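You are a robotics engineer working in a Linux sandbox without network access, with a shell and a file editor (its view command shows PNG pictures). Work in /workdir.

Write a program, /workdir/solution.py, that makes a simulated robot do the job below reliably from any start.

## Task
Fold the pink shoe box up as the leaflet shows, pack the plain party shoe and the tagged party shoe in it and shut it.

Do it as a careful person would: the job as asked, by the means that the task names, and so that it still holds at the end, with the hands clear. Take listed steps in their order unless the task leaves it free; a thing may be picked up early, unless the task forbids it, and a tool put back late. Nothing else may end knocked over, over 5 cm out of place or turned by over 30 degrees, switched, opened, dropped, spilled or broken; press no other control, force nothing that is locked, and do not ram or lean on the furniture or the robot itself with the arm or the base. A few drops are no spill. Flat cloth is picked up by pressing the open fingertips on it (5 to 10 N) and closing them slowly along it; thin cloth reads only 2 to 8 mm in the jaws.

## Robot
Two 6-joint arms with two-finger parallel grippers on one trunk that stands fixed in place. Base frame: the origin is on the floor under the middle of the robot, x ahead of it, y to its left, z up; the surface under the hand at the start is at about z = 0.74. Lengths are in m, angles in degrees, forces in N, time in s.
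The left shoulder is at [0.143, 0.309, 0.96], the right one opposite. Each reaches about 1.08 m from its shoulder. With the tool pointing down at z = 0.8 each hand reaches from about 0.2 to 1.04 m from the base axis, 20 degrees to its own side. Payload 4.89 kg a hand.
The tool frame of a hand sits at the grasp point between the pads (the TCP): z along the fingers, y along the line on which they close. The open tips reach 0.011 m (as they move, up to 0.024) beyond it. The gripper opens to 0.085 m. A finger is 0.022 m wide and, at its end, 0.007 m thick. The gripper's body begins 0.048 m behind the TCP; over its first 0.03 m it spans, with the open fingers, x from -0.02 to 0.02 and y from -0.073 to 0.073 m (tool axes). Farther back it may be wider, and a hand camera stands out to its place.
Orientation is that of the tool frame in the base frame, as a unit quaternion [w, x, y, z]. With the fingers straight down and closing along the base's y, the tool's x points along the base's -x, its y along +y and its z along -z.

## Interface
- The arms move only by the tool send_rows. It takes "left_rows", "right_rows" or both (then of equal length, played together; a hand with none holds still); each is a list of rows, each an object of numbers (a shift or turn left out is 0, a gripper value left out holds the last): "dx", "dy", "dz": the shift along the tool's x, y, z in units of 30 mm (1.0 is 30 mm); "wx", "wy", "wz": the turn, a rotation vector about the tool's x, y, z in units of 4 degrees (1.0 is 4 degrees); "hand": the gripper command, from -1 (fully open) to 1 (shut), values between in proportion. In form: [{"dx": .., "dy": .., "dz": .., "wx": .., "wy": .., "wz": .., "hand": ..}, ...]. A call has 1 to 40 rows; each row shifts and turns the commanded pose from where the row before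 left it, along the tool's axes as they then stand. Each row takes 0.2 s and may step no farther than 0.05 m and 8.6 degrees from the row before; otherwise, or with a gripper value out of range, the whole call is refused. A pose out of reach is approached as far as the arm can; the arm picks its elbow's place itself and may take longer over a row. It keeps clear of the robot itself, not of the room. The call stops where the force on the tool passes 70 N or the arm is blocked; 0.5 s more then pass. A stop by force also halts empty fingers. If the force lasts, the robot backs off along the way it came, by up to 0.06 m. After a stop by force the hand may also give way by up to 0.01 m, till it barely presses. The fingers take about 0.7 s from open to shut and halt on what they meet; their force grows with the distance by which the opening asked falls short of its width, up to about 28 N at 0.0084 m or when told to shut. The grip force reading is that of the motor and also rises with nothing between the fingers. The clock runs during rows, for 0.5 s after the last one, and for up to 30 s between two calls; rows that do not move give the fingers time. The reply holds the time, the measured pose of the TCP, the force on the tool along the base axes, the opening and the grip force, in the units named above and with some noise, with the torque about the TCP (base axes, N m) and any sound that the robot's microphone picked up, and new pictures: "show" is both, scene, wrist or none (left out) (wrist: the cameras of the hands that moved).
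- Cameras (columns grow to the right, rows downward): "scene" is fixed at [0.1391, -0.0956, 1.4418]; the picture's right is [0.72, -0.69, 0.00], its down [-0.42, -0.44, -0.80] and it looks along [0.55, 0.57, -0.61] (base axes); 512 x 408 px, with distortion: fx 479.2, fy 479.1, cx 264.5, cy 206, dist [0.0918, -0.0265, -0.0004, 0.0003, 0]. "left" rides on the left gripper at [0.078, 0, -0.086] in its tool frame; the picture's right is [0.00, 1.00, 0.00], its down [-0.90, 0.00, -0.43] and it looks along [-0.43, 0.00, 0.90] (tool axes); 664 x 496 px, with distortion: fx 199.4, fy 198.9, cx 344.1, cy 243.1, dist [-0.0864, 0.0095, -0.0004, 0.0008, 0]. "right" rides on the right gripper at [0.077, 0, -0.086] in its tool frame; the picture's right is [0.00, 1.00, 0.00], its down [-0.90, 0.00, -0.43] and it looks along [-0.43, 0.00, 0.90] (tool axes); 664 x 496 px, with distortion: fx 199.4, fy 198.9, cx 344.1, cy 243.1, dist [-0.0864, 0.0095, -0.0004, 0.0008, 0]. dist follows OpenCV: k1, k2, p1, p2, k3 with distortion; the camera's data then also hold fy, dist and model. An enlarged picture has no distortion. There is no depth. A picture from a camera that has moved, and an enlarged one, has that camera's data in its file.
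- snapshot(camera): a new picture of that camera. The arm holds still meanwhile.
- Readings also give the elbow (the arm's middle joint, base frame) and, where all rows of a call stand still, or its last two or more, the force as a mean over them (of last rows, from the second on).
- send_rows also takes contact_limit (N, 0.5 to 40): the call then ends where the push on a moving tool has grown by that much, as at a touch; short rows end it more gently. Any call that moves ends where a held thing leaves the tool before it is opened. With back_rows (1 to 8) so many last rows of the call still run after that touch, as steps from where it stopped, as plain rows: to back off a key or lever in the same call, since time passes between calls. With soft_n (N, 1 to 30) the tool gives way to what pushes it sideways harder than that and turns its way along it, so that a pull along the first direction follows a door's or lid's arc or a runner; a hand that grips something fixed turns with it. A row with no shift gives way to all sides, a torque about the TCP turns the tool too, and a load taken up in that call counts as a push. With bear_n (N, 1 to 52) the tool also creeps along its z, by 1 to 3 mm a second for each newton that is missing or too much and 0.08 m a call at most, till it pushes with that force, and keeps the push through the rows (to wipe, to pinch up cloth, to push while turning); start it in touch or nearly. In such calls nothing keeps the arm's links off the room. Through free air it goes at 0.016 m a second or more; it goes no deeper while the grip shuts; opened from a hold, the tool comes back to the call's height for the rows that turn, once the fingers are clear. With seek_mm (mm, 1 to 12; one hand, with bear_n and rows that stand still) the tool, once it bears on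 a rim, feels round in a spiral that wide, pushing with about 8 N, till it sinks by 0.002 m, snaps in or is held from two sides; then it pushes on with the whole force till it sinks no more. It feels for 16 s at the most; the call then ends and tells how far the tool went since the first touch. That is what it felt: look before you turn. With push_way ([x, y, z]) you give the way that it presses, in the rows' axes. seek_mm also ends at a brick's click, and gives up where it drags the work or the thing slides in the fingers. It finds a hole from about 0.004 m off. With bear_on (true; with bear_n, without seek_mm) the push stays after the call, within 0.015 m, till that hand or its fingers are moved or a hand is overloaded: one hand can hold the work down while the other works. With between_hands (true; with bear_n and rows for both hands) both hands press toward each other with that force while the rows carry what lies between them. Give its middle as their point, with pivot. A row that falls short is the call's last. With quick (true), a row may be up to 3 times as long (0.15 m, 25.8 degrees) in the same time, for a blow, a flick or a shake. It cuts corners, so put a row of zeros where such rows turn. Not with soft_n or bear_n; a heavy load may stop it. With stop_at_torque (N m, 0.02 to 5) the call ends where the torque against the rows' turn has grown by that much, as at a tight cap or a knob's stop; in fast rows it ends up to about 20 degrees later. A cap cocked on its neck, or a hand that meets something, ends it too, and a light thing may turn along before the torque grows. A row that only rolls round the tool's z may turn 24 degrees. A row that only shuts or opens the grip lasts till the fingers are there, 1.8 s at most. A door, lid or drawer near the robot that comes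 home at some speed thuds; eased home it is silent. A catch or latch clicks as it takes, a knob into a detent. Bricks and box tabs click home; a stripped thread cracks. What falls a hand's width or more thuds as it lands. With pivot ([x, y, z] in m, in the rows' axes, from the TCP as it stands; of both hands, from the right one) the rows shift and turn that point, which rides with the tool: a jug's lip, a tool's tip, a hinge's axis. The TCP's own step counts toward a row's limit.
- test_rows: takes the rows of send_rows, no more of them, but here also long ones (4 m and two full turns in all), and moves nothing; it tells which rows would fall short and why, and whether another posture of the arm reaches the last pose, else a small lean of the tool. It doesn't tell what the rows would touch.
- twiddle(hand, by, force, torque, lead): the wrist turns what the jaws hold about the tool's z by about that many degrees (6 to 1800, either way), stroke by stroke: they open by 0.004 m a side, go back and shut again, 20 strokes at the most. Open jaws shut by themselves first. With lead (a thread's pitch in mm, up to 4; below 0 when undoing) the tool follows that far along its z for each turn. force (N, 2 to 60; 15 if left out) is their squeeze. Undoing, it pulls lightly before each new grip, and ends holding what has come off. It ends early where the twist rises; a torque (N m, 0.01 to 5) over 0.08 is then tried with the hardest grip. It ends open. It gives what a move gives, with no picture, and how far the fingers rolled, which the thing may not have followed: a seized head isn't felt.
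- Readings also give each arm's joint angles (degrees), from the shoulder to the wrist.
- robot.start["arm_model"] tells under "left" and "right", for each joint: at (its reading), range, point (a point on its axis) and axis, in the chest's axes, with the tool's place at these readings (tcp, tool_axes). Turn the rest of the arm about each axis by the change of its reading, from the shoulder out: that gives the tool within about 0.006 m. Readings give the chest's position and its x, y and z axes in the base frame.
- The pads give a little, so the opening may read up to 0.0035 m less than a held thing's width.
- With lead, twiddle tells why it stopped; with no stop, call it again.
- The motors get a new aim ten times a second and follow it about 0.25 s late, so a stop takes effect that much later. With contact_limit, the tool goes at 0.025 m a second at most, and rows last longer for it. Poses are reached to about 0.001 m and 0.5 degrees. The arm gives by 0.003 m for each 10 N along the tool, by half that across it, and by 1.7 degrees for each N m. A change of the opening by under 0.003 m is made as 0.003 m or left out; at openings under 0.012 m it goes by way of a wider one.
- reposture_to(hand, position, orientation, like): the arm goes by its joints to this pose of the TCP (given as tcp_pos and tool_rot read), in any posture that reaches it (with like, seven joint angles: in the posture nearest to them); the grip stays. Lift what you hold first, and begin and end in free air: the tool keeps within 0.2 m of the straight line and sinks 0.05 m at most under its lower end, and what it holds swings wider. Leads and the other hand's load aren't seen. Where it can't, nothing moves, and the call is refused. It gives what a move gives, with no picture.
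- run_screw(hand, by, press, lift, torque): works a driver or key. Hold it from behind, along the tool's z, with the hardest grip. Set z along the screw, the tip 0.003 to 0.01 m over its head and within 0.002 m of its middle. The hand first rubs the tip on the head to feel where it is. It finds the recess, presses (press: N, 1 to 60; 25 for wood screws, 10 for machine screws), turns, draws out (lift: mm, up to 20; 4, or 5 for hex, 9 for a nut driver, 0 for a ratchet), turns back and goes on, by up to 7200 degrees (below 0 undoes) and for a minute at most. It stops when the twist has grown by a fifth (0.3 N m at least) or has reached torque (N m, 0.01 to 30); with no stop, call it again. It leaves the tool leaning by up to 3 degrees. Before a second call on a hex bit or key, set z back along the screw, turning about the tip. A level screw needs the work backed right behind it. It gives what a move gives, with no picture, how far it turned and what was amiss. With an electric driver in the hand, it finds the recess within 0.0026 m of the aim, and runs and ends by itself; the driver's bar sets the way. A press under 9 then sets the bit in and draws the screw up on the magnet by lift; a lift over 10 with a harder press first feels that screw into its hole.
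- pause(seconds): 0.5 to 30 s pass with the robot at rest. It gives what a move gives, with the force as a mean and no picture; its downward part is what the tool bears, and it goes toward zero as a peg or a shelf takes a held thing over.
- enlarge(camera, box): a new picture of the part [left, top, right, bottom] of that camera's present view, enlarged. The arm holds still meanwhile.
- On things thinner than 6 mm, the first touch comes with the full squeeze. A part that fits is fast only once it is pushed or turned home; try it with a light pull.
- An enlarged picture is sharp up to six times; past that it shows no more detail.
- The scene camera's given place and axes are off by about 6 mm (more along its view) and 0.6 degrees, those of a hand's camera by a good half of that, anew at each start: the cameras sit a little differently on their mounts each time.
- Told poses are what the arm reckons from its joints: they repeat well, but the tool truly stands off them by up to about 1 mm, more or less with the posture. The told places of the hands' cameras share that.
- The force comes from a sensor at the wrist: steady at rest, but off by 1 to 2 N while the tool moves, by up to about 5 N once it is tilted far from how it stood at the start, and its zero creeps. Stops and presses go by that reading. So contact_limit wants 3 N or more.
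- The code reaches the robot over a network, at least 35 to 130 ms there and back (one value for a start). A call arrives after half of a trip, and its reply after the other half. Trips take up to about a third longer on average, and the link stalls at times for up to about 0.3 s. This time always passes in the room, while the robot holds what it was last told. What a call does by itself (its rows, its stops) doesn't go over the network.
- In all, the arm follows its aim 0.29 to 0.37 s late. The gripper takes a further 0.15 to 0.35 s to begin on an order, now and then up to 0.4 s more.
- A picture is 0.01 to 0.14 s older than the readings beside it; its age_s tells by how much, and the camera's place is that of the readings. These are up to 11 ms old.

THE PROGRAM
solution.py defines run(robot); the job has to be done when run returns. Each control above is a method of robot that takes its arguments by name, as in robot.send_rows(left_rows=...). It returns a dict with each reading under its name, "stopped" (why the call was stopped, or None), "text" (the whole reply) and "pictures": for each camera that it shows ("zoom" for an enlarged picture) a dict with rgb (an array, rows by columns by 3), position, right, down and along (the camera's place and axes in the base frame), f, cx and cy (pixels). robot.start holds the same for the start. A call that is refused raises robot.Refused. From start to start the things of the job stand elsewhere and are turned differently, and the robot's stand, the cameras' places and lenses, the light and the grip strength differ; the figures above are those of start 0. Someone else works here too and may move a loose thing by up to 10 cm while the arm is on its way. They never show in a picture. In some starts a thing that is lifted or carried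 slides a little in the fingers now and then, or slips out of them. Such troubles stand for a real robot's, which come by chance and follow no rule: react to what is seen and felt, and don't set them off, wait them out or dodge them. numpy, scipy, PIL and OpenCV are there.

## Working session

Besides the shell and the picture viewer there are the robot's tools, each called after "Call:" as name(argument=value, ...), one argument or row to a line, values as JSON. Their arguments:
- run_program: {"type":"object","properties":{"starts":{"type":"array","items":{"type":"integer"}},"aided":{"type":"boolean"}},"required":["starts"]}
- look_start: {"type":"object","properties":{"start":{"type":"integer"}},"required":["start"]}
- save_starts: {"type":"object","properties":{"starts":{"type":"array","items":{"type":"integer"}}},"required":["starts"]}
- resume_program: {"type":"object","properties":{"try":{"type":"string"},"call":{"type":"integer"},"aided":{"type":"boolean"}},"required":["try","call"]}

Start 0 reads:
clock: 0.0
left_tcp_pos: [0.4975, 0.5789, 1.0777]
left_tool_rot: [0.0, 0.0, 1.0, -0.001]
left_force: [0.0, 0.0, 0.0]
left_ft_torque: [0.0, 0.0, 0.0]
left_gripper_width: 0.0851
left_gripper_force: 0.2
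left_joint angles: [-36.7, -5.5, 0.0, 104.8, 99.3, 89.9, -36.7]
left_elbow: [0.031, 0.3901, 1.3831]
right_tcp_pos: [0.5601, 0.0191, 1.0551]
right_tool_rot: [0.0, 0.0, 1.0, 0.0]
right_force: [0.0, 0.0, 0.0]
right_ft_torque: [0.0, 0.0, 0.0]
right_gripper_width: 0.0851
right_gripper_force: 0.1
right_joint angles: [29.7, 22.6, 0.0, 75.4, 98.1, 90.0, 29.7]
right_elbow: [0.199, -0.3331, 1.3518]
chest position: [0.0001, -0.0, 0.96]
chest axes: [[1.0, 0.0, 0.0], [0.0, 1.0, 0.0], [0.0, 0.0, 1.0]]
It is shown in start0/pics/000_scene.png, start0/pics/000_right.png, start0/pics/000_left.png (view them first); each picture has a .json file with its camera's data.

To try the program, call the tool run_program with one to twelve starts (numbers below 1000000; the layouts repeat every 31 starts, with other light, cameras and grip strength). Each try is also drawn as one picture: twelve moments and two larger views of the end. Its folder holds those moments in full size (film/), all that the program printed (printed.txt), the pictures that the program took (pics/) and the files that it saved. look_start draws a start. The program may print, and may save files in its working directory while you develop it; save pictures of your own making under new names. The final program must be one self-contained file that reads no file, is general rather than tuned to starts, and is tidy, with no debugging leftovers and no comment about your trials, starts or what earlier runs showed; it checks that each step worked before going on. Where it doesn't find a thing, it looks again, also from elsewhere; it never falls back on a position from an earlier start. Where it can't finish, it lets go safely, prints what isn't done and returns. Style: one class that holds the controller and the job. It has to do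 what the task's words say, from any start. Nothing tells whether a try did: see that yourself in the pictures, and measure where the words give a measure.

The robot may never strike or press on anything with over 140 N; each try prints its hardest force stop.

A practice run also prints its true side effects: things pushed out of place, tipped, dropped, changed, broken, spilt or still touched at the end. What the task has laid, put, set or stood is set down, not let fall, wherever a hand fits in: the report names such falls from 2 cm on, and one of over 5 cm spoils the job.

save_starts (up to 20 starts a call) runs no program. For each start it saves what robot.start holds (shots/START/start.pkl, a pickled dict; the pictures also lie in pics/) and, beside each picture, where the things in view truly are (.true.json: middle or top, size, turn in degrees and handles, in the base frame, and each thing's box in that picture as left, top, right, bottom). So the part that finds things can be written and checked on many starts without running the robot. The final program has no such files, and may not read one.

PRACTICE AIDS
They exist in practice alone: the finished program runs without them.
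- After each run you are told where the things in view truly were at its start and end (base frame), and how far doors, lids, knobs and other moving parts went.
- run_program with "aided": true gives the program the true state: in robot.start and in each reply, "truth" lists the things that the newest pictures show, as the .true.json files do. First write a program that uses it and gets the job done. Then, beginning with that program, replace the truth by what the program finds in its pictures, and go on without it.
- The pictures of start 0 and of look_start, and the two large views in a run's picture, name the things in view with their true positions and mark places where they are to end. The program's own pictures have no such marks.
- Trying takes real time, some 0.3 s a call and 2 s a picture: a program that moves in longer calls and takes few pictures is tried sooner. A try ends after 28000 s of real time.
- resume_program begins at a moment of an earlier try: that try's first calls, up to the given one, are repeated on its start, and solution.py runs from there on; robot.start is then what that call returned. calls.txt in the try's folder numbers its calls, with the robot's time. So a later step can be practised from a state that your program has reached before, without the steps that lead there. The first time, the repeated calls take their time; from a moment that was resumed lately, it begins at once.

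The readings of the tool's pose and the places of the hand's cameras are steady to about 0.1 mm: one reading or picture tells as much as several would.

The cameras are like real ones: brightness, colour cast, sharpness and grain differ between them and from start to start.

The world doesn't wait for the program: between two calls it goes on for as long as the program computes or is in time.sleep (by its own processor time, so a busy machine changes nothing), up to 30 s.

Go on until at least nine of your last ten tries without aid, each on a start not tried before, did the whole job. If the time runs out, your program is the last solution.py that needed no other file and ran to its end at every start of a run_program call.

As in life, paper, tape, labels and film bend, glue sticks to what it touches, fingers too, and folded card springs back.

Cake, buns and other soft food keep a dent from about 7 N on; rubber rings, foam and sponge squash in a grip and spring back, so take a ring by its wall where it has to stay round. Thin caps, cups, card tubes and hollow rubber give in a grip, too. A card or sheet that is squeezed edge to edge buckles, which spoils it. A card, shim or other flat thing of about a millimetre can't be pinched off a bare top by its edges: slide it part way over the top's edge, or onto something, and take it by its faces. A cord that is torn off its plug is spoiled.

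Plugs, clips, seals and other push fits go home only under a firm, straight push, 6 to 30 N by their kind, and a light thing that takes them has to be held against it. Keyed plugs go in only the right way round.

```bash
cd /workdir; ls -laR . | head -50; cat start0/pics/*.json; nproc; free -g; python3 -V
```

```text
.:
total 16
drwxr-xr-x  4 agent agent 4096 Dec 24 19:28 .
drwxr-xr-x 22 root  root  4096 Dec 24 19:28 ..
drwxr-xr-x  2 agent agent 4096 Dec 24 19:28 pics
drwxr-xr-x  3 agent agent 4096 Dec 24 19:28 start0

./pics:
total 8
drwxr-xr-x 2 agent agent 4096 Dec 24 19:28 .
drwxr-xr-x 4 agent agent 4096 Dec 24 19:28 ..

./start0:
total 12
drwxr-xr-x 3 agent agent 4096 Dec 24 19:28 .
drwxr-xr-x 4 agent agent 4096 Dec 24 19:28 ..
drwxr-xr-x 2 agent agent 4096 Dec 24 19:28 pics

./start0/pics:
total 1264
drwxr-xr-x 2 agent agent   4096 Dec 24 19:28 .
drwxr-xr-x 3 agent agent   4096 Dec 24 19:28 ..
-rw-r--r-- 1 agent agent    274 Jan  1  1970 000_left.json
-rw-r--r-- 1 agent agent 433115 Jan  1  1970 000_left.png
-rw-r--r-- 1 agent agent    275 Jan  1  1970 000_right.json
-rw-r--r-- 1 agent agent 532303 Jan  1  1970 000_right.png
-rw-r--r-- 1 agent agent    278 Jan  1  1970 000_scene.json
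-rw-r--r-- 1 agent agent 305242 Jan  1  1970 000_scene.png
{"position": [0.4203, 0.5781, 1.1626], "right": [0.0007, 1.0, -0.0019], "down": [0.9025, 0.0003, 0.4307], "along": [0.4307, -0.002, -0.9025], "f": 199.4, "cx": 344.1, "cy": 243.1, "fy": 198.9, "dist": [-0.0864, 0.0095, -0.0004, 0.0008, 0], "model": "radial", "age_s": 0.103}{"position": [0.4834, 0.0192, 1.141], "right": [0.0006, 1.0, -0.0002], "down": [0.9024, -0.0005, 0.4309], "along": [0.4309, -0.0005, -0.9024], "f": 199.4, "cx": 344.1, "cy": 243.1, "fy": 198.9, "dist": [-0.0864, 0.0095, -0.0004, 0.0008, 0], "model": "radial", "age_s": 0.114}{"position": [0.1391, -0.0956, 1.4418], "right": [0.7197, -0.6942, 0.0], "down": [-0.4205, -0.4359, -0.7957], "along": [0.5524, 0.5727, -0.6056], "f": 479.2, "cx": 264.5, "cy": 206.0, "fy": 479.1, "dist": [0.0918, -0.0265, -0.0004, 0.0003, 0], "model": "radial", "age_s": 0.107}2
               total        used        free      shared  buff/cache   available
Mem:               3           0           3           0           0           3
Swap:              0           0           0
Python 3.13.15
```

View /workdir/start0/pics/000_scene.png

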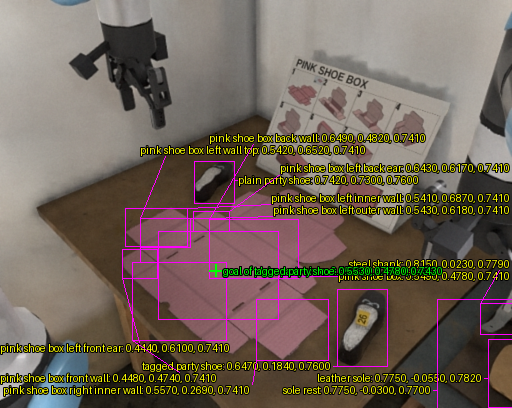

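View /workdir/start0/pics/000_right.png

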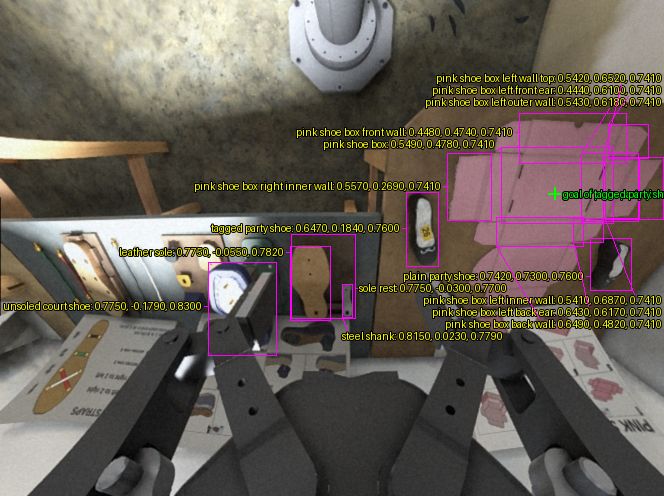

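View /workdir/start0/pics/000_left.png

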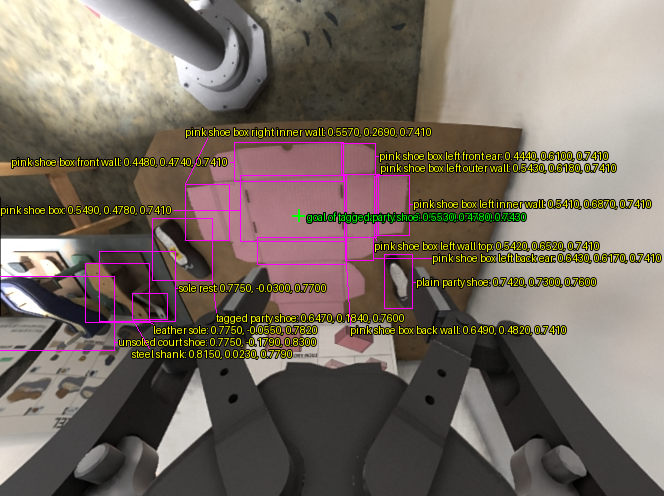

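Call:
save_starts(
  starts=[0,1,2,3,4,5,6,7,8,9,10,11,12,13,14,15],
)

```text
shots/0: start.pkl, pics/000_scene.true.json, pics/000_right.true.json, pics/000_left.true.json
shots/1: start.pkl, pics/000_scene.true.json, pics/000_right.true.json, pics/000_left.true.json
shots/2: start.pkl, pics/000_scene.true.json, pics/000_right.true.json, pics/000_left.true.json
shots/3: start.pkl, pics/000_scene.true.json, pics/000_right.true.json, pics/000_left.true.json
shots/4: start.pkl, pics/000_scene.true.json, pics/000_right.true.json, pics/000_left.true.json
shots/5: start.pkl, pics/000_scene.true.json, pics/000_right.true.json, pics/000_left.true.json
shots/6: start.pkl, pics/000_scene.true.json, pics/000_right.true.json, pics/000_left.true.json
shots/7: start.pkl, pics/000_scene.true.json, pics/000_right.true.json, pics/000_left.true.json
shots/8: start.pkl, pics/000_scene.true.json, pics/000_right.true.json, pics/000_left.true.json
shots/9: start.pkl, pics/000_scene.true.json, pics/000_right.true.json, pics/000_left.true.json
shots/10: start.pkl, pics/000_scene.true.json, pics/000_right.true.json, pics/000_left.true.json
shots/11: start.pkl, pics/000_scene.true.json, pics/000_right.true.json, pics/000_left.true.json
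shots/12: start.pkl, pics/000_scene.true.json, pics/000_right.true.json, pics/000_left.true.json
shots/13: start.pkl, pics/000_scene.true.json, pics/000_right.true.json, pics/000_left.true.json
shots/14: start.pkl, pics/000_scene.true.json, pics/000_right.true.json, pics/000_left.true.json
shots/15: start.pkl, pics/000_scene.true.json, pics/000_right.true.json, pics/000_left.true.json
```

```bash
cd /workdir; ls -R shots | head -30; cat shots/0/pics/*scene.true.json; python3 -c "
import pickle
s=pickle.load(open('shots/0/start.pkl','rb'))
for k,v in s.items():
    if k!='pictures': print(k, v)
for k,v in s['pictures'].items(): print(k, {a:b for a,b in v.items() if a!='rgb'})
"; pip list 2>/dev/null
```

```text
shots:
0
1
10
11
12
13
14
15
2
3
4
5
6
7
8
9

shots/0:
pics
start.pkl

shots/0/pics:
000_left.json
000_left.png
000_left.true.json
000_right.json
000_right.png
000_right.true.json
000_scene.json
{"time_s": 0.0, "things": [{"name": "pink shoe box", "centre": [0.549, 0.478, 0.741], "size": [0.216, 0.138, 0.003], "yaw": -88.0, "tilt": 0, "foot_top_z": [0.74, 0.743], "box": [158, 231, 278, 319]}, {"name": "plain party shoe", "centre": [0.742, 0.73, 0.76], "size": [0.167, 0.06, 0.04], "yaw": 25.0, "tilt": 0, "foot_top_z": [0.74, 0.78], "box": [194, 161, 234, 203]}, {"name": "pink shoe box inside", "top": [0.553, 0.478, 0.743], "size": [0.172, 0.111], "yaw": -88.0}, {"name": "tagged party shoe", "centre": [0.647, 0.184, 0.76], "size": [0.167, 0.06, 0.04], "yaw": 17.0, "tilt": 0, "foot_top_z": [0.74, 0.78], "box": [337, 289, 387, 366]}, {"name": "pink shoe box left outer wall", "centre": [0.543, 0.618, 0.741], "moves": "turns", "axis": [1.0, 0.04, 0.0], "pivot": [0.544, 0.586, 0.741], "now": 0.0, "shut_open": [90.0, 0.0], "box": [140, 218, 209, 262]}, {"name": "pink shoe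 box left front ear", "centre": [0.444, 0.61, 0.741], "handles": [[0.447, 0.636, 0.741]], "moves": "turns", "axis": [1.0, 0.04, 0.0], "pivot": [0.443, 0.579, 0.741], "now": -0.0, "shut_open": [90.0, 0.0], "box": [122, 249, 157, 278]}, {"name": "leather sole", "centre": [0.775, -0.055, 0.782], "size": [0.237, 0.084, 0.044], "yaw": 180.0, "tilt": 0, "foot_top_z": [0.76, 0.804], "box": [488, 339, 533, 407]}, {"name": "pink shoe box left wall top", "centre": [0.542, 0.652, 0.741], "moves": "turns", "axis": [1.0, 0.04, 0.0], "pivot": [0.542, 0.649, 0.741], "now": 0.0, "shut_open": [90.0, 0.0], "box": [140, 218, 190, 247]}, {"name": "pink shoe box left inner wall", "centre": [0.541, 0.687, 0.741], "handles": [[0.54, 0.71, 0.741]], "moves": "turns", "axis": [1.0, 0.04, 0.0], "pivot": [0.542, 0.656, 0.741], "now": 0.0, "shut_open": [90.0, 0.0], "box": [125, 208, 187, 246]}, {"name": "pink shoe box front wall", "centre": [0.448, 0.474, 0.741], "moves": "turns", "axis": [-0.04, 1.0, 0.0], "pivot": [0.48, 0.475, 0.741], "now": 0.0, "shut_open": [90.0, 0.0], "box": [132, 262, 226, 340]}, {"name": "pink shoe box left back ear", "centre": [0.643, 0.617, 0.741], "handles": [[0.638, 0.643, 0.741]], "moves": "turns", "axis": [1.0, 0.04, 0.0], "pivot": [0.646, 0.586, 0.741], "now": 0.0, "shut_open": [90.0, 0.0], "box": [193, 211, 229, 231]}, {"name": "unsoled court shoe", "centre": [0.775, -0.179, 0.83], "size": [0.237, 0.083, 0.132], "yaw": -180.0, "tilt": 0, "foot_top_z": [0.764, 0.896]}, {"name": "sole rest", "centre": [0.775, -0.03, 0.77], "size": [0.24, 0.14, 0.06], "yaw": -180.0, "tilt": 0, "foot_top_z": [0.74, 0.8], "box": [437, 299, 533, 421]}, {"name": "pink shoe box back wall", "centre": [0.649, 0.482, 0.741], "moves": "turns", "axis": [0.04, -1.0, 0.0], "pivot": [0.618, 0.48, 0.741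], "now": -0.0, "shut_open": [90.0, 0.0], "box": [209, 219, 298, 278]}, {"name": "steel shank", "centre": [0.815, 0.023, 0.779], "size": [0.131, 0.025, 0.039], "yaw": 180.0, "tilt": 0, "foot_top_z": [0.76, 0.799], "box": [480, 303, 518, 334]}, {"name": "pink shoe box right inner wall", "centre": [0.557, 0.269, 0.741], "handles": [[0.558, 0.245, 0.741]], "moves": "turns", "axis": [-1.0, -0.04, 0.0], "pivot": [0.555, 0.3, 0.741], "now": 0.0, "shut_open": [90.0, 0.0], "box": [256, 299, 328, 360]}]}stopped None
text clock: 0.0
left_tcp_pos: [0.4975, 0.5789, 1.0777]
left_tool_rot: [0.0, 0.0, 1.0, -0.001]
left_force: [0.0, 0.0, 0.0]
left_ft_torque: [0.0, 0.0, 0.0]
left_gripper_width: 0.0851
left_gripper_force: 0.2
left_joint angles: [-36.7, -5.5, 0.0, 104.8, 99.3, 89.9, -36.7]
left_elbow: [0.031, 0.3901, 1.3831]
right_tcp_pos: [0.5601, 0.0191, 1.0551]
right_tool_rot: [0.0, 0.0, 1.0, 0.0]
right_force: [0.0, 0.0, 0.0]
right_ft_torque: [0.0, 0.0, 0.0]
right_gripper_width: 0.0851
right_gripper_force: 0.1
right_joint angles: [29.7, 22.6, 0.0, 75.4, 98.1, 90.0, 29.7]
right_elbow: [0.199, -0.3331, 1.3518]
chest position: [0.0001, -0.0, 0.96]
chest axes: [[1.0, 0.0, 0.0], [0.0, 1.0, 0.0], [0.0, 0.0, 1.0]]
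clock 0.0
left_tcp_pos [0.4975, 0.5789, 1.0777]
left_tool_rot [0.0, 0.0, 1.0, -0.001]
left_force [0.0, 0.0, 0.0]
left_ft_torque [0.0, 0.0, 0.0]
left_gripper_width 0.0851
left_gripper_force 0.2
left_joint angles [-36.7, -5.5, 0.0, 104.8, 99.3, 89.9, -36.7]
left_elbow [0.031, 0.3901, 1.3831]
right_tcp_pos [0.5601, 0.0191, 1.0551]
right_tool_rot [0.0, 0.0, 1.0, 0.0]
right_force [0.0, 0.0, 0.0]
right_ft_torque [0.0, 0.0, 0.0]
right_gripper_width 0.0851
right_gripper_force 0.1
right_joint angles [29.7, 22.6, 0.0, 75.4, 98.1, 90.0, 29.7]
right_elbow [0.199, -0.3331, 1.3518]
chest position [0.0001, -0.0, 0.96]
chest axes [[1.0, 0.0, 0.0], [0.0, 1.0, 0.0], [0.0, 0.0, 1.0]]
arm_model {'left': {'at': [-36.72, -5.55, 0.0, 104.84, 99.27, 89.94, -36.72], 'range': [[-170.0, 170.0], [-95.0, 112.0], [0.0, 0.0], [2.0, 164.0], [-66.0, 273.0], [-170.0, 170.0], [-175.0, 175.0]], 'point': [[0.06, 0.42, 0.0], [0.1425, 0.3094, 0.0], [0.1425, 0.3094, 0.0], [0.0313, 0.3898, 0.423], [0.3414, 0.6211, 0.3597], [0.4173, 0.5193, 0.3597], [0.4975, 0.579, 0.2596]], 'axis': [[0.0, 0.0, -1.0], [-0.5979, 0.8016, 0.0], [0.0, 0.0, 0.0], [-0.5979, 0.8016, 0.0], [0.5979, -0.8016, 0.0], [0.8016, 0.5979, -0.0005], [-0.0003, 0.0012, 1.0]], 'slides': [False, False, False, False, False, False, False], 'tcp': [0.4975, 0.5788, 0.1176], 'tool_axes': [[-1.0, 0.0001, -0.0003], [0.0001, 1.0, -0.0012], [0.0003, -0.0012, -1.0]]}, 'right': {'at': [29.66, 22.65, 0.0, 75.43, 98.12, 89.99, 29.67], 'range': [[-170.0, 170.0], [-95.0, 112.0], [0.0, 0.0], [2.0, 164.0], [-66.0, 273.0], [-170.0, 170.0], [-175.0, 175.0]], 'point': [[0.06, -0.42, 0.0], [-0.0083, -0.3001, 0.0], [-0.0083, -0.3001, 0.0], [0.1987, -0.3329, 0.3922], [0.536, -0.1409, 0.3371], [0.4731, -0.0305, 0.3371], [0.5601, 0.019, 0.2372]], 'axis': [[0.0, 0.0, 1.0], [-0.4949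, 0.8689, 0.0], [0.0, 0.0, 0.0], [-0.4949, 0.8689, 0.0], [0.4949, -0.8689, 0.0], [-0.869, -0.4949, -0.0008], [0.0006, 0.0005, -1.0]], 'slides': [False, False, False, False, False, False, False], 'tcp': [0.5602, 0.0191, 0.0952], 'tool_axes': [[-1.0, 0.0001, -0.0006], [0.0001, 1.0, 0.0005], [0.0006, 0.0005, -1.0]]}}
scene {'position': array([ 0.1391, -0.0956,  1.4418]), 'right': array([ 0.7197, -0.6942,  0.    ]), 'down': array([-0.4205, -0.4359, -0.7957]), 'along': array([ 0.5524,  0.5727, -0.6056]), 'f': 479.2, 'cx': 264.5, 'cy': 206.0, 'fy': 479.1, 'dist': array([ 0.0918, -0.0265, -0.0004,  0.0003,  0.    ]), 'model': 'radial', 'age_s': 0.107}
right {'position': array([0.4834, 0.0192, 1.141 ]), 'right': array([ 6.e-04,  1.e+00, -2.e-04]), 'down': array([ 9.024e-01, -5.000e-04,  4.309e-01]), 'along': array([ 4.309e-01, -5.000e-04, -9.024e-01]), 'f': 199.4, 'cx': 344.1, 'cy': 243.1, 'fy': 198.9, 'dist': array([-0.0864,  0.0095, -0.0004,  0.0008,  0.    ]), 'model': 'radial', 'age_s': 0.114}
left {'position': array([0.4203, 0.5781, 1.1626]), 'right': array([ 7.0e-04,  1.0e+00, -1.9e-03]), 'down': array([9.025e-01, 3.000e-04, 4.307e-01]), 'along': array([ 0.4307, -0.002 , -0.9025]), 'f': 199.4, 'cx': 344.1, 'cy': 243.1, 'fy': 198.9, 'dist': array([-0.0864,  0.0095, -0.0004,  0.0008,  0.    ]), 'model': 'radial', 'age_s': 0.103}
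```

```bash
cd /workdir; cat > solution.py <<'E'
def run(robot):
    robot.enlarge(camera="scene", box=[265,45,455,235])
    robot.enlarge(camera="scene", box=[275,65,365,145])
    robot.enlarge(camera="scene", box=[350,75,450,165])
    robot.enlarge(camera="scene", box=[260,115,360,205])
    robot.enlarge(camera="scene", box=[330,135,430,225])
    robot.enlarge(camera="scene", box=[110,170,370,370])
    robot.enlarge(camera="left", box=[170,130,430,330])
E
python3 - <<'E'
import json,glob
for s in range(16):
    d={}
    for f in glob.glob(f'shots/{s}/pics/*.true.json'):
        for t in json.load(open(f))['things']: d[t['name']]=t
    print(s)
    for k,t in d.items():
        if k in('pink shoe box',) or 'party' in k: print('   ',k,t['centre'],t['size'],t['yaw'])
    print('   ',[k for k in d if 'pink' not in k and 'party' not in k])
    if s<4:
        for k,t in d.items():
            if 'pink' in k: print('        ',{a:b for a,b in t.items() if a!='box'})
E
python3 - <<'E'
import cv2, numpy as np
ims=[cv2.imread(f'/workdir/shots/{s}/pics/000_scene.png') for s in range(16)]
print([i.shape for i in ims])
ims=[cv2.resize(i,(512,408)) for i in ims]
cv2.imwrite('/workdir/pics/m_scene.png',np.vstack([np.hstack(ims[i*4:i*4+4]) for i in range(4)]))
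E
```

```text
0
    pink shoe box [0.549, 0.478, 0.741] [0.216, 0.138, 0.003] -88.0
    plain party shoe [0.742, 0.73, 0.76] [0.167, 0.06, 0.04] 25.0
    tagged party shoe [0.647, 0.184, 0.76] [0.167, 0.06, 0.04] 17.0
    ['leather sole', 'unsoled court shoe', 'sole rest', 'steel shank']
         {'name': 'pink shoe box', 'centre': [0.549, 0.478, 0.741], 'size': [0.216, 0.138, 0.003], 'yaw': -88.0, 'tilt': 0, 'foot_top_z': [0.74, 0.743]}
         {'name': 'pink shoe box inside', 'top': [0.553, 0.478, 0.743], 'size': [0.172, 0.111], 'yaw': -88.0}
         {'name': 'pink shoe box left outer wall', 'centre': [0.543, 0.618, 0.741], 'moves': 'turns', 'axis': [1.0, 0.04, 0.0], 'pivot': [0.544, 0.586, 0.741], 'now': 0.0, 'shut_open': [90.0, 0.0]}
         {'name': 'pink shoe box left front ear', 'centre': [0.444, 0.61, 0.741], 'handles': [[0.447, 0.636, 0.741]], 'moves': 'turns', 'axis': [1.0, 0.04, 0.0], 'pivot': [0.443, 0.579, 0.741], 'now': -0.0, 'shut_open': [90.0, 0.0]}
         {'name': 'pink shoe box left wall top', 'centre': [0.542, 0.652, 0.741], 'moves': 'turns', 'axis': [1.0, 0.04, 0.0], 'pivot': [0.542, 0.649, 0.741], 'now': 0.0, 'shut_open': [90.0, 0.0]}
         {'name': 'pink shoe box left inner wall', 'centre': [0.541, 0.687, 0.741], 'handles': [[0.54, 0.71, 0.741]], 'moves': 'turns', 'axis': [1.0, 0.04, 0.0], 'pivot': [0.542, 0.656, 0.741], 'now': 0.0, 'shut_open': [90.0, 0.0]}
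         {'name': 'pink shoe box front wall', 'centre': [0.448, 0.474, 0.741], 'moves': 'turns', 'axis': [-0.04, 1.0, 0.0], 'pivot': [0.48, 0.475, 0.741], 'now': 0.0, 'shut_open': [90.0, 0.0]}
         {'name': 'pink shoe box left back ear', 'centre': [0.643, 0.617, 0.741], 'handles': [[0.638, 0.643, 0.741]], 'moves': 'turns', 'axis': [1.0, 0.04, 0.0], 'pivot': [0.646, 0.586, 0.741], 'now': 0.0, 'shut_open': [90.0, 0.0]}
         {'name': 'pink shoe box back wall', 'centre': [0.649, 0.482, 0.741], 'moves': 'turns', 'axis': [0.04, -1.0, 0.0], 'pivot': [0.618, 0.48, 0.741], 'now': -0.0, 'shut_open': [90.0, 0.0]}
         {'name': 'pink shoe box right inner wall', 'centre': [0.557, 0.269, 0.741], 'handles': [[0.558, 0.245, 0.741]], 'moves': 'turns', 'axis': [-1.0, -0.04, 0.0], 'pivot': [0.555, 0.3, 0.741], 'now': 0.0, 'shut_open': [90.0, 0.0]}
1
    pink shoe box [0.676, -0.088, 0.741] [0.216, 0.138, 0.003] -108.0
    plain party shoe [1.01, -0.06, 0.76] [0.167, 0.06, 0.04] -57.0
    tagged party shoe [0.654, -0.376, 0.76] [0.167, 0.06, 0.04] -24.0
    ['steel shank']
         {'name': 'pink shoe box', 'centre': [0.676, -0.088, 0.741], 'size': [0.216, 0.138, 0.003], 'yaw': -108.0, 'tilt': 0, 'foot_top_z': [0.74, 0.743]}
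         {'name': 'pink shoe box inside', 'top': [0.68, -0.089, 0.743], 'size': [0.172, 0.111], 'yaw': -108.0}
         {'name': 'pink shoe box right inner wall', 'centre': [0.61, -0.286, 0.741], 'handles': [[0.603, -0.308, 0.741]], 'moves': 'turns', 'axis': [-0.95, 0.32, 0.0], 'pivot': [0.62, -0.257, 0.741], 'now': 0.0, 'shut_open': [90.0, 0.0]}
         {'name': 'pink shoe box right wall top', 'centre': [0.621, -0.254, 0.741], 'moves': 'turns', 'axis': [-0.95, 0.32, 0.0], 'pivot': [0.622, -0.25, 0.741], 'now': 0.0, 'shut_open': [90.0, 0.0]}
         {'name': 'pink shoe box left front ear', 'centre': [0.625, 0.073, 0.741], 'handles': [[0.637, 0.096, 0.741]], 'moves': 'turns', 'axis': [0.95, -0.32, 0.0], 'pivot': [0.613, 0.044, 0.741], 'now': -0.0, 'shut_open': [90.0, 0.0]}
         {'name': 'pink shoe box right outer wall', 'centre': [0.632, -0.221, 0.741], 'moves': 'turns', 'axis': [-0.95, 0.32, 0.0], 'pivot': [0.642, -0.191, 0.741], 'now': 0.0, 'shut_open': [90.0, 0.0]}
         {'name': 'pink shoe box right back ear', 'centre': [0.727, -0.248, 0.741], 'handles': [[0.715, -0.272, 0.741]], 'moves': 'turns', 'axis': [-0.95, 0.32, 0.0], 'pivot': [0.739, -0.219, 0.741], 'now': 0.0, 'shut_open': [90.0, 0.0]}
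         {'name': 'pink shoe box front wall', 'centre': [0.581, -0.056, 0.741], 'moves': 'turns', 'axis': [0.32, 0.95, 0.0], 'pivot': [0.611, -0.066, 0.741], 'now': 0.0, 'shut_open': [90.0, 0.0]}
         {'name': 'pink shoe box right front ear', 'centre': [0.539, -0.185, 0.741], 'handles': [[0.534, -0.211, 0.741]], 'moves': 'turns', 'axis': [-0.95, 0.32, 0.0], 'pivot': [0.547, -0.155, 0.741], 'now': -0.0, 'shut_open': [90.0, 0.0]}
         {'name': 'pink shoe box left outer wall', 'centre': [0.72, 0.045, 0.741], 'moves': 'turns', 'axis': [0.95, -0.32, 0.0], 'pivot': [0.71, 0.015, 0.741], 'now': 0.0, 'shut_open': [90.0, 0.0]}
         {'name': 'pink shoe box left wall top', 'centre': [0.732, 0.078, 0.741], 'moves': 'turns', 'axis': [0.95, -0.32, 0.0], 'pivot': [0.73, 0.075, 0.741], 'now': 0.0, 'shut_open': [90.0, 0.0]}
         {'name': 'pink shoe box left inner wall', 'centre': [0.742, 0.111, 0.741], 'handles': [[0.75, 0.133, 0.741]], 'moves': 'turns', 'axis': [0.95, -0.32, 0.0], 'pivot': [0.733, 0.081, 0.741], 'now': 0.0, 'shut_open': [90.0, 0.0]}
         {'name': 'pink shoe box right lid wing', 'centre': [0.829, -0.266, 0.741], 'handles': [[0.836, -0.292, 0.741]], 'moves': 'turns', 'axis': [-0.95, 0.32, 0.0], 'pivot': [0.833, -0.242, 0.741], 'now': 0.0, 'shut_open': [90.0, 0.0]}
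2
    pink shoe box [0.627, -0.085, 0.741] [0.216, 0.138, 0.003] -129.0
    plain party shoe [0.966, -0.06, 0.76] [0.167, 0.06, 0.04] -65.0
    tagged party shoe [0.564, -0.384, 0.76] [0.167, 0.06, 0.04] -53.0
    ['leaflet']
         {'name': 'pink shoe box', 'centre': [0.627, -0.085, 0.741], 'size': [0.216, 0.138, 0.003], 'yaw': -129.0, 'tilt': 0, 'foot_top_z': [0.74, 0.743]}
         {'name': 'pink shoe box inside', 'top': [0.63, -0.087, 0.743], 'size': [0.172, 0.111], 'yaw': -129.0}
         {'name': 'pink shoe box right lid wing', 'centre': [0.706, -0.306, 0.741], 'handles': [[0.704, -0.333, 0.741]], 'moves': 'turns', 'axis': [-0.77, 0.64, 0.0], 'pivot': [0.718, -0.285, 0.741], 'now': 0.0, 'shut_open': [90.0, 0.0]}
         {'name': 'pink shoe box right back ear', 'centre': [0.618, -0.253, 0.741], 'handles': [[0.598, -0.27, 0.741]], 'moves': 'turns', 'axis': [-0.77, 0.64, 0.0], 'pivot': [0.639, -0.23, 0.741], 'now': 0.0, 'shut_open': [90.0, 0.0]}
         {'name': 'pink shoe box left front ear', 'centre': [0.637, 0.083, 0.741], 'handles': [[0.657, 0.101, 0.741]], 'moves': 'turns', 'axis': [0.77, -0.64, 0.0], 'pivot': [0.616, 0.06, 0.741], 'now': -0.0, 'shut_open': [90.0, 0.0]}
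         {'name': 'pink shoe box right inner wall', 'centre': [0.494, -0.246, 0.741], 'handles': [[0.48, -0.264, 0.741]], 'moves': 'turns', 'axis': [-0.77, 0.64, 0.0], 'pivot': [0.514, -0.222, 0.741], 'now': 0.0, 'shut_open': [90.0, 0.0]}
         {'name': 'pink shoe box right wall top', 'centre': [0.516, -0.22, 0.741], 'moves': 'turns', 'axis': [-0.77, 0.64, 0.0], 'pivot': [0.519, -0.217, 0.741], 'now': 0.0, 'shut_open': [90.0, 0.0]}
         {'name': 'pink shoe box left wall top', 'centre': [0.739, 0.05, 0.741], 'moves': 'turns', 'axis': [0.77, -0.64, 0.0], 'pivot': [0.736, 0.047, 0.741], 'now': 0.0, 'shut_open': [90.0, 0.0]}
         {'name': 'pink shoe box left outer wall', 'centre': [0.716, 0.023, 0.741], 'moves': 'turns', 'axis': [0.77, -0.64, 0.0], 'pivot': [0.696, -0.001, 0.741], 'now': 0.0, 'shut_open': [90.0, 0.0]}
         {'name': 'pink shoe box left inner wall', 'centre': [0.76, 0.077, 0.741], 'handles': [[0.775, 0.095, 0.741]], 'moves': 'turns', 'axis': [0.77, -0.64, 0.0], 'pivot': [0.741, 0.053, 0.741], 'now': 0.0, 'shut_open': [90.0, 0.0]}
         {'name': 'pink shoe box right outer wall', 'centre': [0.538, -0.193, 0.741], 'moves': 'turns', 'axis': [-0.77, 0.64, 0.0], 'pivot': [0.559, -0.168, 0.741], 'now': 0.0, 'shut_open': [90.0, 0.0]}
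         {'name': 'pink shoe box front wall', 'centre': [0.55, -0.021, 0.741], 'moves': 'turns', 'axis': [0.64, 0.77, 0.0], 'pivot': [0.574, -0.041, 0.741], 'now': 0.0, 'shut_open': [90.0, 0.0]}
         {'name': 'pink shoe box lid', 'centre': [0.781, -0.212, 0.741], 'moves': 'turns', 'axis': [-0.64, -0.77, 0.0], 'pivot': [0.729, -0.169, 0.741], 'now': -0.0, 'shut_open': [90.0, 0.0]}
3
    pink shoe box [0.614, 0.001, 0.741] [0.216, 0.138, 0.003] -161.0
    plain party shoe [0.885, 0.152, 0.76] [0.167, 0.06, 0.04] -36.0
    tagged party shoe [0.628, -0.35, 0.76] [0.167, 0.06, 0.04] -16.0
    ['leaflet', 'steel shank']
         {'name': 'pink shoe box', 'centre': [0.614, 0.001, 0.741], 'size': [0.216, 0.138, 0.003], 'yaw': -161.0, 'tilt': 0, 'foot_top_z': [0.74, 0.743]}
         {'name': 'pink shoe box inside', 'top': [0.616, -0.003, 0.743], 'size': [0.172, 0.111], 'yaw': -161.0}
         {'name': 'pink shoe box tuck flap', 'centre': [0.709, -0.278, 0.741], 'handles': [[0.716, -0.297, 0.741]], 'moves': 'turns', 'axis': [-0.95, -0.32, 0.0], 'pivot': [0.7, -0.251, 0.741], 'now': -0.0, 'shut_open': [90.0, 0.0]}
         {'name': 'pink shoe box left front ear', 'centre': [0.711, 0.139, 0.741], 'handles': [[0.737, 0.143, 0.741]], 'moves': 'turns', 'axis': [0.32, -0.95, 0.0], 'pivot': [0.681, 0.131, 0.741], 'now': -0.0, 'shut_open': [90.0, 0.0]}
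         {'name': 'pink shoe box lid', 'centre': [0.679, -0.188, 0.741], 'moves': 'turns', 'axis': [-0.95, -0.32, 0.0], 'pivot': [0.657, -0.124, 0.741], 'now': -0.0, 'shut_open': [90.0, 0.0]}
         {'name': 'pink shoe box right lid wing', 'centre': [0.565, -0.229, 0.741], 'handles': [[0.549, -0.25, 0.741]], 'moves': 'turns', 'axis': [-0.32, 0.95, 0.0], 'pivot': [0.586, -0.218, 0.741], 'now': 0.0, 'shut_open': [90.0, 0.0]}
         {'name': 'pink shoe box front wall', 'centre': [0.582, 0.096, 0.741], 'moves': 'turns', 'axis': [0.95, 0.32, 0.0], 'pivot': [0.592, 0.066, 0.741], 'now': 0.0, 'shut_open': [90.0, 0.0]}
         {'name': 'pink shoe box left lid wing', 'centre': [0.794, -0.151, 0.741], 'handles': [[0.82, -0.158, 0.741]], 'moves': 'turns', 'axis': [0.32, -0.95, 0.0], 'pivot': [0.77, -0.155, 0.741], 'now': 0.0, 'shut_open': [90.0, 0.0]}
         {'name': 'pink shoe box left wall top', 'centre': [0.78, 0.057, 0.741], 'moves': 'turns', 'axis': [0.32, -0.95, 0.0], 'pivot': [0.777, 0.056, 0.741], 'now': 0.0, 'shut_open': [90.0, 0.0]}
         {'name': 'pink shoe box left outer wall', 'centre': [0.747, 0.046, 0.741], 'moves': 'turns', 'axis': [0.32, -0.95, 0.0], 'pivot': [0.717, 0.036, 0.741], 'now': 0.0, 'shut_open': [90.0, 0.0]}
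         {'name': 'pink shoe box left inner wall', 'centre': [0.813, 0.068, 0.741], 'handles': [[0.834, 0.076, 0.741]], 'moves': 'turns', 'axis': [0.32, -0.95, 0.0], 'pivot': [0.783, 0.058, 0.741], 'now': 0.0, 'shut_open': [90.0, 0.0]}
         {'name': 'pink shoe box back wall', 'centre': [0.647, -0.094, 0.741], 'moves': 'turns', 'axis': [-0.95, -0.32, 0.0], 'pivot': [0.637, -0.064, 0.741], 'now': -0.0, 'shut_open': [90.0, 0.0]}
4
    pink shoe box [0.564, -0.064, 0.741] [0.216, 0.138, 0.003] -122.0
    plain party shoe [0.923, -0.012, 0.76] [0.167, 0.06, 0.04] -38.0
    tagged party shoe [0.44, -0.314, 0.76] [0.167, 0.06, 0.04] -24.0
    ['steel shank']
5
    pink shoe box [0.692, 0.069, 0.741] [0.216, 0.138, 0.003] -155.0
    plain party shoe [1.02, 0.09, 0.76] [0.167, 0.06, 0.04] -50.0
    tagged party shoe [0.638, -0.264, 0.76] [0.167, 0.06, 0.04] -38.0
    ['leaflet', 'steel shank']
6
    pink shoe box [0.691, 0.047, 0.741] [0.216, 0.138, 0.003] -148.0
    plain party shoe [0.957, 0.215, 0.76] [0.167, 0.06, 0.04] -67.0
    tagged party shoe [0.635, -0.254, 0.76] [0.167, 0.06, 0.04] -26.0
    []
7
    pink shoe box [0.69, -0.004, 0.741] [0.216, 0.138, 0.003] -144.0
    plain party shoe [0.996, 0.019, 0.76] [0.167, 0.06, 0.04] -55.0
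    tagged party shoe [0.686, -0.337, 0.76] [0.167, 0.06, 0.04] -78.0
    ['steel shank', 'leather sole', 'sole rest', 'unsoled court shoe']
8
    pink shoe box [0.699, -0.057, 0.741] [0.216, 0.138, 0.003] -118.0
    plain party shoe [0.975, 0.04, 0.76] [0.167, 0.06, 0.04] -65.0
    tagged party shoe [0.603, -0.38, 0.76] [0.167, 0.06, 0.04] -39.0
    ['steel shank']
9
    pink shoe box [0.675, -0.14, 0.742] [0.216, 0.138, 0.003] -149.0
    plain party shoe [0.974, -0.115, 0.76] [0.167, 0.06, 0.04] -48.0
    tagged party shoe [0.6, -0.448, 0.76] [0.167, 0.06, 0.04] -38.0
    ['steel shank']
10
    pink shoe box [0.659, -0.012, 0.741] [0.216, 0.138, 0.003] -126.0
    plain party shoe [0.974, 0.12, 0.76] [0.167, 0.06, 0.04] -64.0
    tagged party shoe [0.6, -0.288, 0.76] [0.167, 0.06, 0.04] -12.0
    []
11
    pink shoe box [0.534, -0.047, 0.741] [0.216, 0.138, 0.003] -116.0
    plain party shoe [0.893, 0.076, 0.76] [0.167, 0.06, 0.04] -81.0
    tagged party shoe [0.428, -0.311, 0.76] [0.167, 0.06, 0.04] -46.0
    ['steel shank']
12
    pink shoe box [0.664, 0.011, 0.741] [0.216, 0.138, 0.003] -156.0
    plain party shoe [1.017, -0.013, 0.76] [0.167, 0.06, 0.04] -18.0
    tagged party shoe [0.543, -0.284, 0.76] [0.167, 0.06, 0.04] -48.0
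    ['steel shank', 'leather sole', 'sole rest']
13
    pink shoe box [0.664, -0.038, 0.741] [0.216, 0.138, 0.003] -149.0
    plain party shoe [0.977, -0.06, 0.76] [0.167, 0.06, 0.04] -42.0
    tagged party shoe [0.592, -0.371, 0.76] [0.167, 0.06, 0.04] -30.0
    ['steel shank', 'leather sole', 'sole rest']
14
    pink shoe box [0.704, 0.084, 0.741] [0.216, 0.138, 0.003] -143.0
    plain party shoe [1.001, 0.085, 0.76] [0.167, 0.06, 0.04] -48.0
    tagged party shoe [0.63, -0.249, 0.76] [0.167, 0.06, 0.04] -35.0
    ['steel shank']
15
    pink shoe box [0.63, 0.035, 0.741] [0.216, 0.138, 0.003] -120.0
    plain party shoe [0.991, 0.069, 0.76] [0.167, 0.06, 0.04] -43.0
    tagged party shoe [0.577, -0.283, 0.76] [0.167, 0.06, 0.04] -68.0
    ['steel shank', 'leather sole', 'sole rest']
[(408, 512, 3), (408, 512, 3), (408, 512, 3), (408, 512, 3), (408, 512, 3), (408, 512, 3), (408, 512, 3), (408, 512, 3), (408, 512, 3), (408, 512, 3), (408, 512, 3), (408, 512, 3), (408, 512, 3), (408, 512, 3), (408, 512, 3), (408, 512, 3)]
```

Call:
run_program(
  starts=[0],
)

```text
start 0: the program ran to its end; ended at 0 s after 7 calls; force stops 0; side effects: none; picture: runs/002_start0/film.png
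truly, at the start (base frame, m): pink shoe box middle [0.549, 0.478, 0.741], turned -88.0 degrees; plain party shoe middle [0.742, 0.73, 0.76], turned 25.0 degrees; pink shoe box inside top [0.553, 0.478, 0.743], turned -88.0 degrees; tagged party shoe middle [0.647, 0.184, 0.76], turned 17.0 degrees; pink shoe box left outer wall middle [0.543, 0.618, 0.741], turned to 0.0 degrees (shut 90.0, open 0.0); pink shoe box left front ear middle [0.444, 0.61, 0.741], turned to -0.0 degrees (shut 90.0, open 0.0); leather sole middle [0.775, -0.055, 0.782], turned 180.0 degrees; pink shoe box left wall top middle [0.542, 0.652, 0.741], turned to 0.0 degrees (shut 90.0, open 0.0); pink shoe box left inner wall middle [0.541, 0.687, 0.741], turned to 0.0 degrees (shut 90.0, open 0.0); pink shoe box front wall middle [0.448, 0.474, 0.741], turned to 0.0 degrees (shut 90.0, open 0.0); pink shoe box left back ear middle [0.643, 0.617, 0.741], turned to 0.0 degrees (shut 90.0, open 0.0); unsoled court shoe middle [0.775, -0.179, 0.83], turned -180.0 degrees; sole rest middle [0.775, -0.03, 0.77], turned -180.0 degrees; pink shoe box back wall middle [0.649, 0.482, 0.741], turned to -0.0 degrees (shut 90.0, open 0.0); steel shank middle [0.815, 0.023, 0.779], turned 180.0 degrees; pink shoe box right inner wall middle [0.557, 0.269, 0.741], turned to 0.0 degrees (shut 90.0, open 0.0)
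truly, at the end (base frame, m): pink shoe box middle [0.549, 0.478, 0.741], turned -88.0 degrees; plain party shoe middle [0.742, 0.73, 0.76], turned 25.0 degrees; pink shoe box inside top [0.553, 0.478, 0.743], turned -88.0 degrees; tagged party shoe middle [0.647, 0.184, 0.76], turned 17.0 degrees; pink shoe box left outer wall middle [0.543, 0.618, 0.741], turned to 0.0 degrees (shut 90.0, open 0.0); pink shoe box left front ear middle [0.444, 0.61, 0.741], turned to -0.0 degrees (shut 90.0, open 0.0); leather sole middle [0.775, -0.055, 0.782], turned 180.0 degrees; pink shoe box left wall top middle [0.542, 0.652, 0.741], turned to 0.0 degrees (shut 90.0, open 0.0); pink shoe box left inner wall middle [0.541, 0.687, 0.741], turned to 0.0 degrees (shut 90.0, open 0.0); pink shoe box front wall middle [0.448, 0.474, 0.741], turned to 0.0 degrees (shut 90.0, open 0.0); pink shoe box left back ear middle [0.643, 0.617, 0.741], turned to 0.0 degrees (shut 90.0, open 0.0); unsoled court shoe middle [0.775, -0.179, 0.83], turned -180.0 degrees; sole rest middle [0.775, -0.03, 0.77], turned -180.0 degrees; pink shoe box back wall middle [0.649, 0.482, 0.741], turned to -0.0 degrees (shut 90.0, open 0.0); steel shank middle [0.815, 0.023, 0.779], turned 180.0 degrees; pink shoe box right inner wall middle [0.557, 0.269, 0.741], turned to 0.0 degrees (shut 90.0, open 0.0)
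truly, parts that move: pink shoe box left outer wall turns from 90 (shut) to 0 (open) degrees: 0 at the start, 0 to 0 on the way, 0 at the end; pink shoe box left front ear turns from 90 (shut) to 0 (open) degrees: -0 at the start, -0 to -0 on the way, -0 at the end; pink shoe box left wall top turns from 90 (shut) to 0 (open) degrees: 0 at the start, 0 to 0 on the way, 0 at the end; pink shoe box left inner wall turns from 90 (shut) to 0 (open) degrees: 0 at the start, 0 to 0 on the way, 0 at the end; pink shoe box front wall turns from 90 (shut) to 0 (open) degrees: 0 at the start, 0 to 0 on the way, 0 at the end; pink shoe box left back ear turns from 90 (shut) to 0 (open) degrees: 0 at the start, 0 to 0 on the way, 0 at the end; pink shoe box back wall turns from 90 (shut) to 0 (open) degrees: -0 at the start, -0 to -0 on the way, -0 at the end; pink shoe box right inner wall turns from 90 (shut) to 0 (open) degrees: 0 at the start, 0 to 0 on the way, 0 at the end
```

```bash
cd /workdir; ls -R runs/002_start0; cat runs/002_start0/calls.txt; python3 -c "
import cv2,glob
for f in sorted(glob.glob('runs/002_start0/pics/*.png')): print(f,cv2.imread(f).shape)"
```

```text
runs/002_start0:
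calls.txt
film
film.png
pics
printed.txt
solution.py

runs/002_start0/film:
00_0s.png
01_0s.png
02_0s.png
03_0s.png
04_0s.png
05_0s.png
06_0s.png
07_0s.png
08_0s.png
09_0s.png
10_0s.png
11_0s.png

runs/002_start0/pics:
000_left.json
000_left.png
000_right.json
000_right.png
000_scene.json
000_scene.png
001_zoom.json
001_zoom.png
002_zoom.json
002_zoom.png
003_zoom.json
003_zoom.png
004_zoom.json
004_zoom.png
005_zoom.json
005_zoom.png
006_zoom.json
006_zoom.png
007_zoom.json
007_zoom.png
1 0.1 s enlarge
2 0.1 s enlarge
3 0.2 s enlarge
4 0.2 s enlarge
5 0.3 s enlarge
6 0.3 s enlarge
7 0.4 s enlarge
runs/002_start0/pics/000_left.png (496, 664, 3)
runs/002_start0/pics/000_right.png (496, 664, 3)
runs/002_start0/pics/000_scene.png (408, 512, 3)
runs/002_start0/pics/001_zoom.png (410, 512, 3)
runs/002_start0/pics/002_zoom.png (410, 512, 3)
runs/002_start0/pics/003_zoom.png (410, 512, 3)
runs/002_start0/pics/004_zoom.png (410, 512, 3)
runs/002_start0/pics/005_zoom.png (410, 512, 3)
runs/002_start0/pics/006_zoom.png (410, 512, 3)
runs/002_start0/pics/007_zoom.png (498, 664, 3)
```

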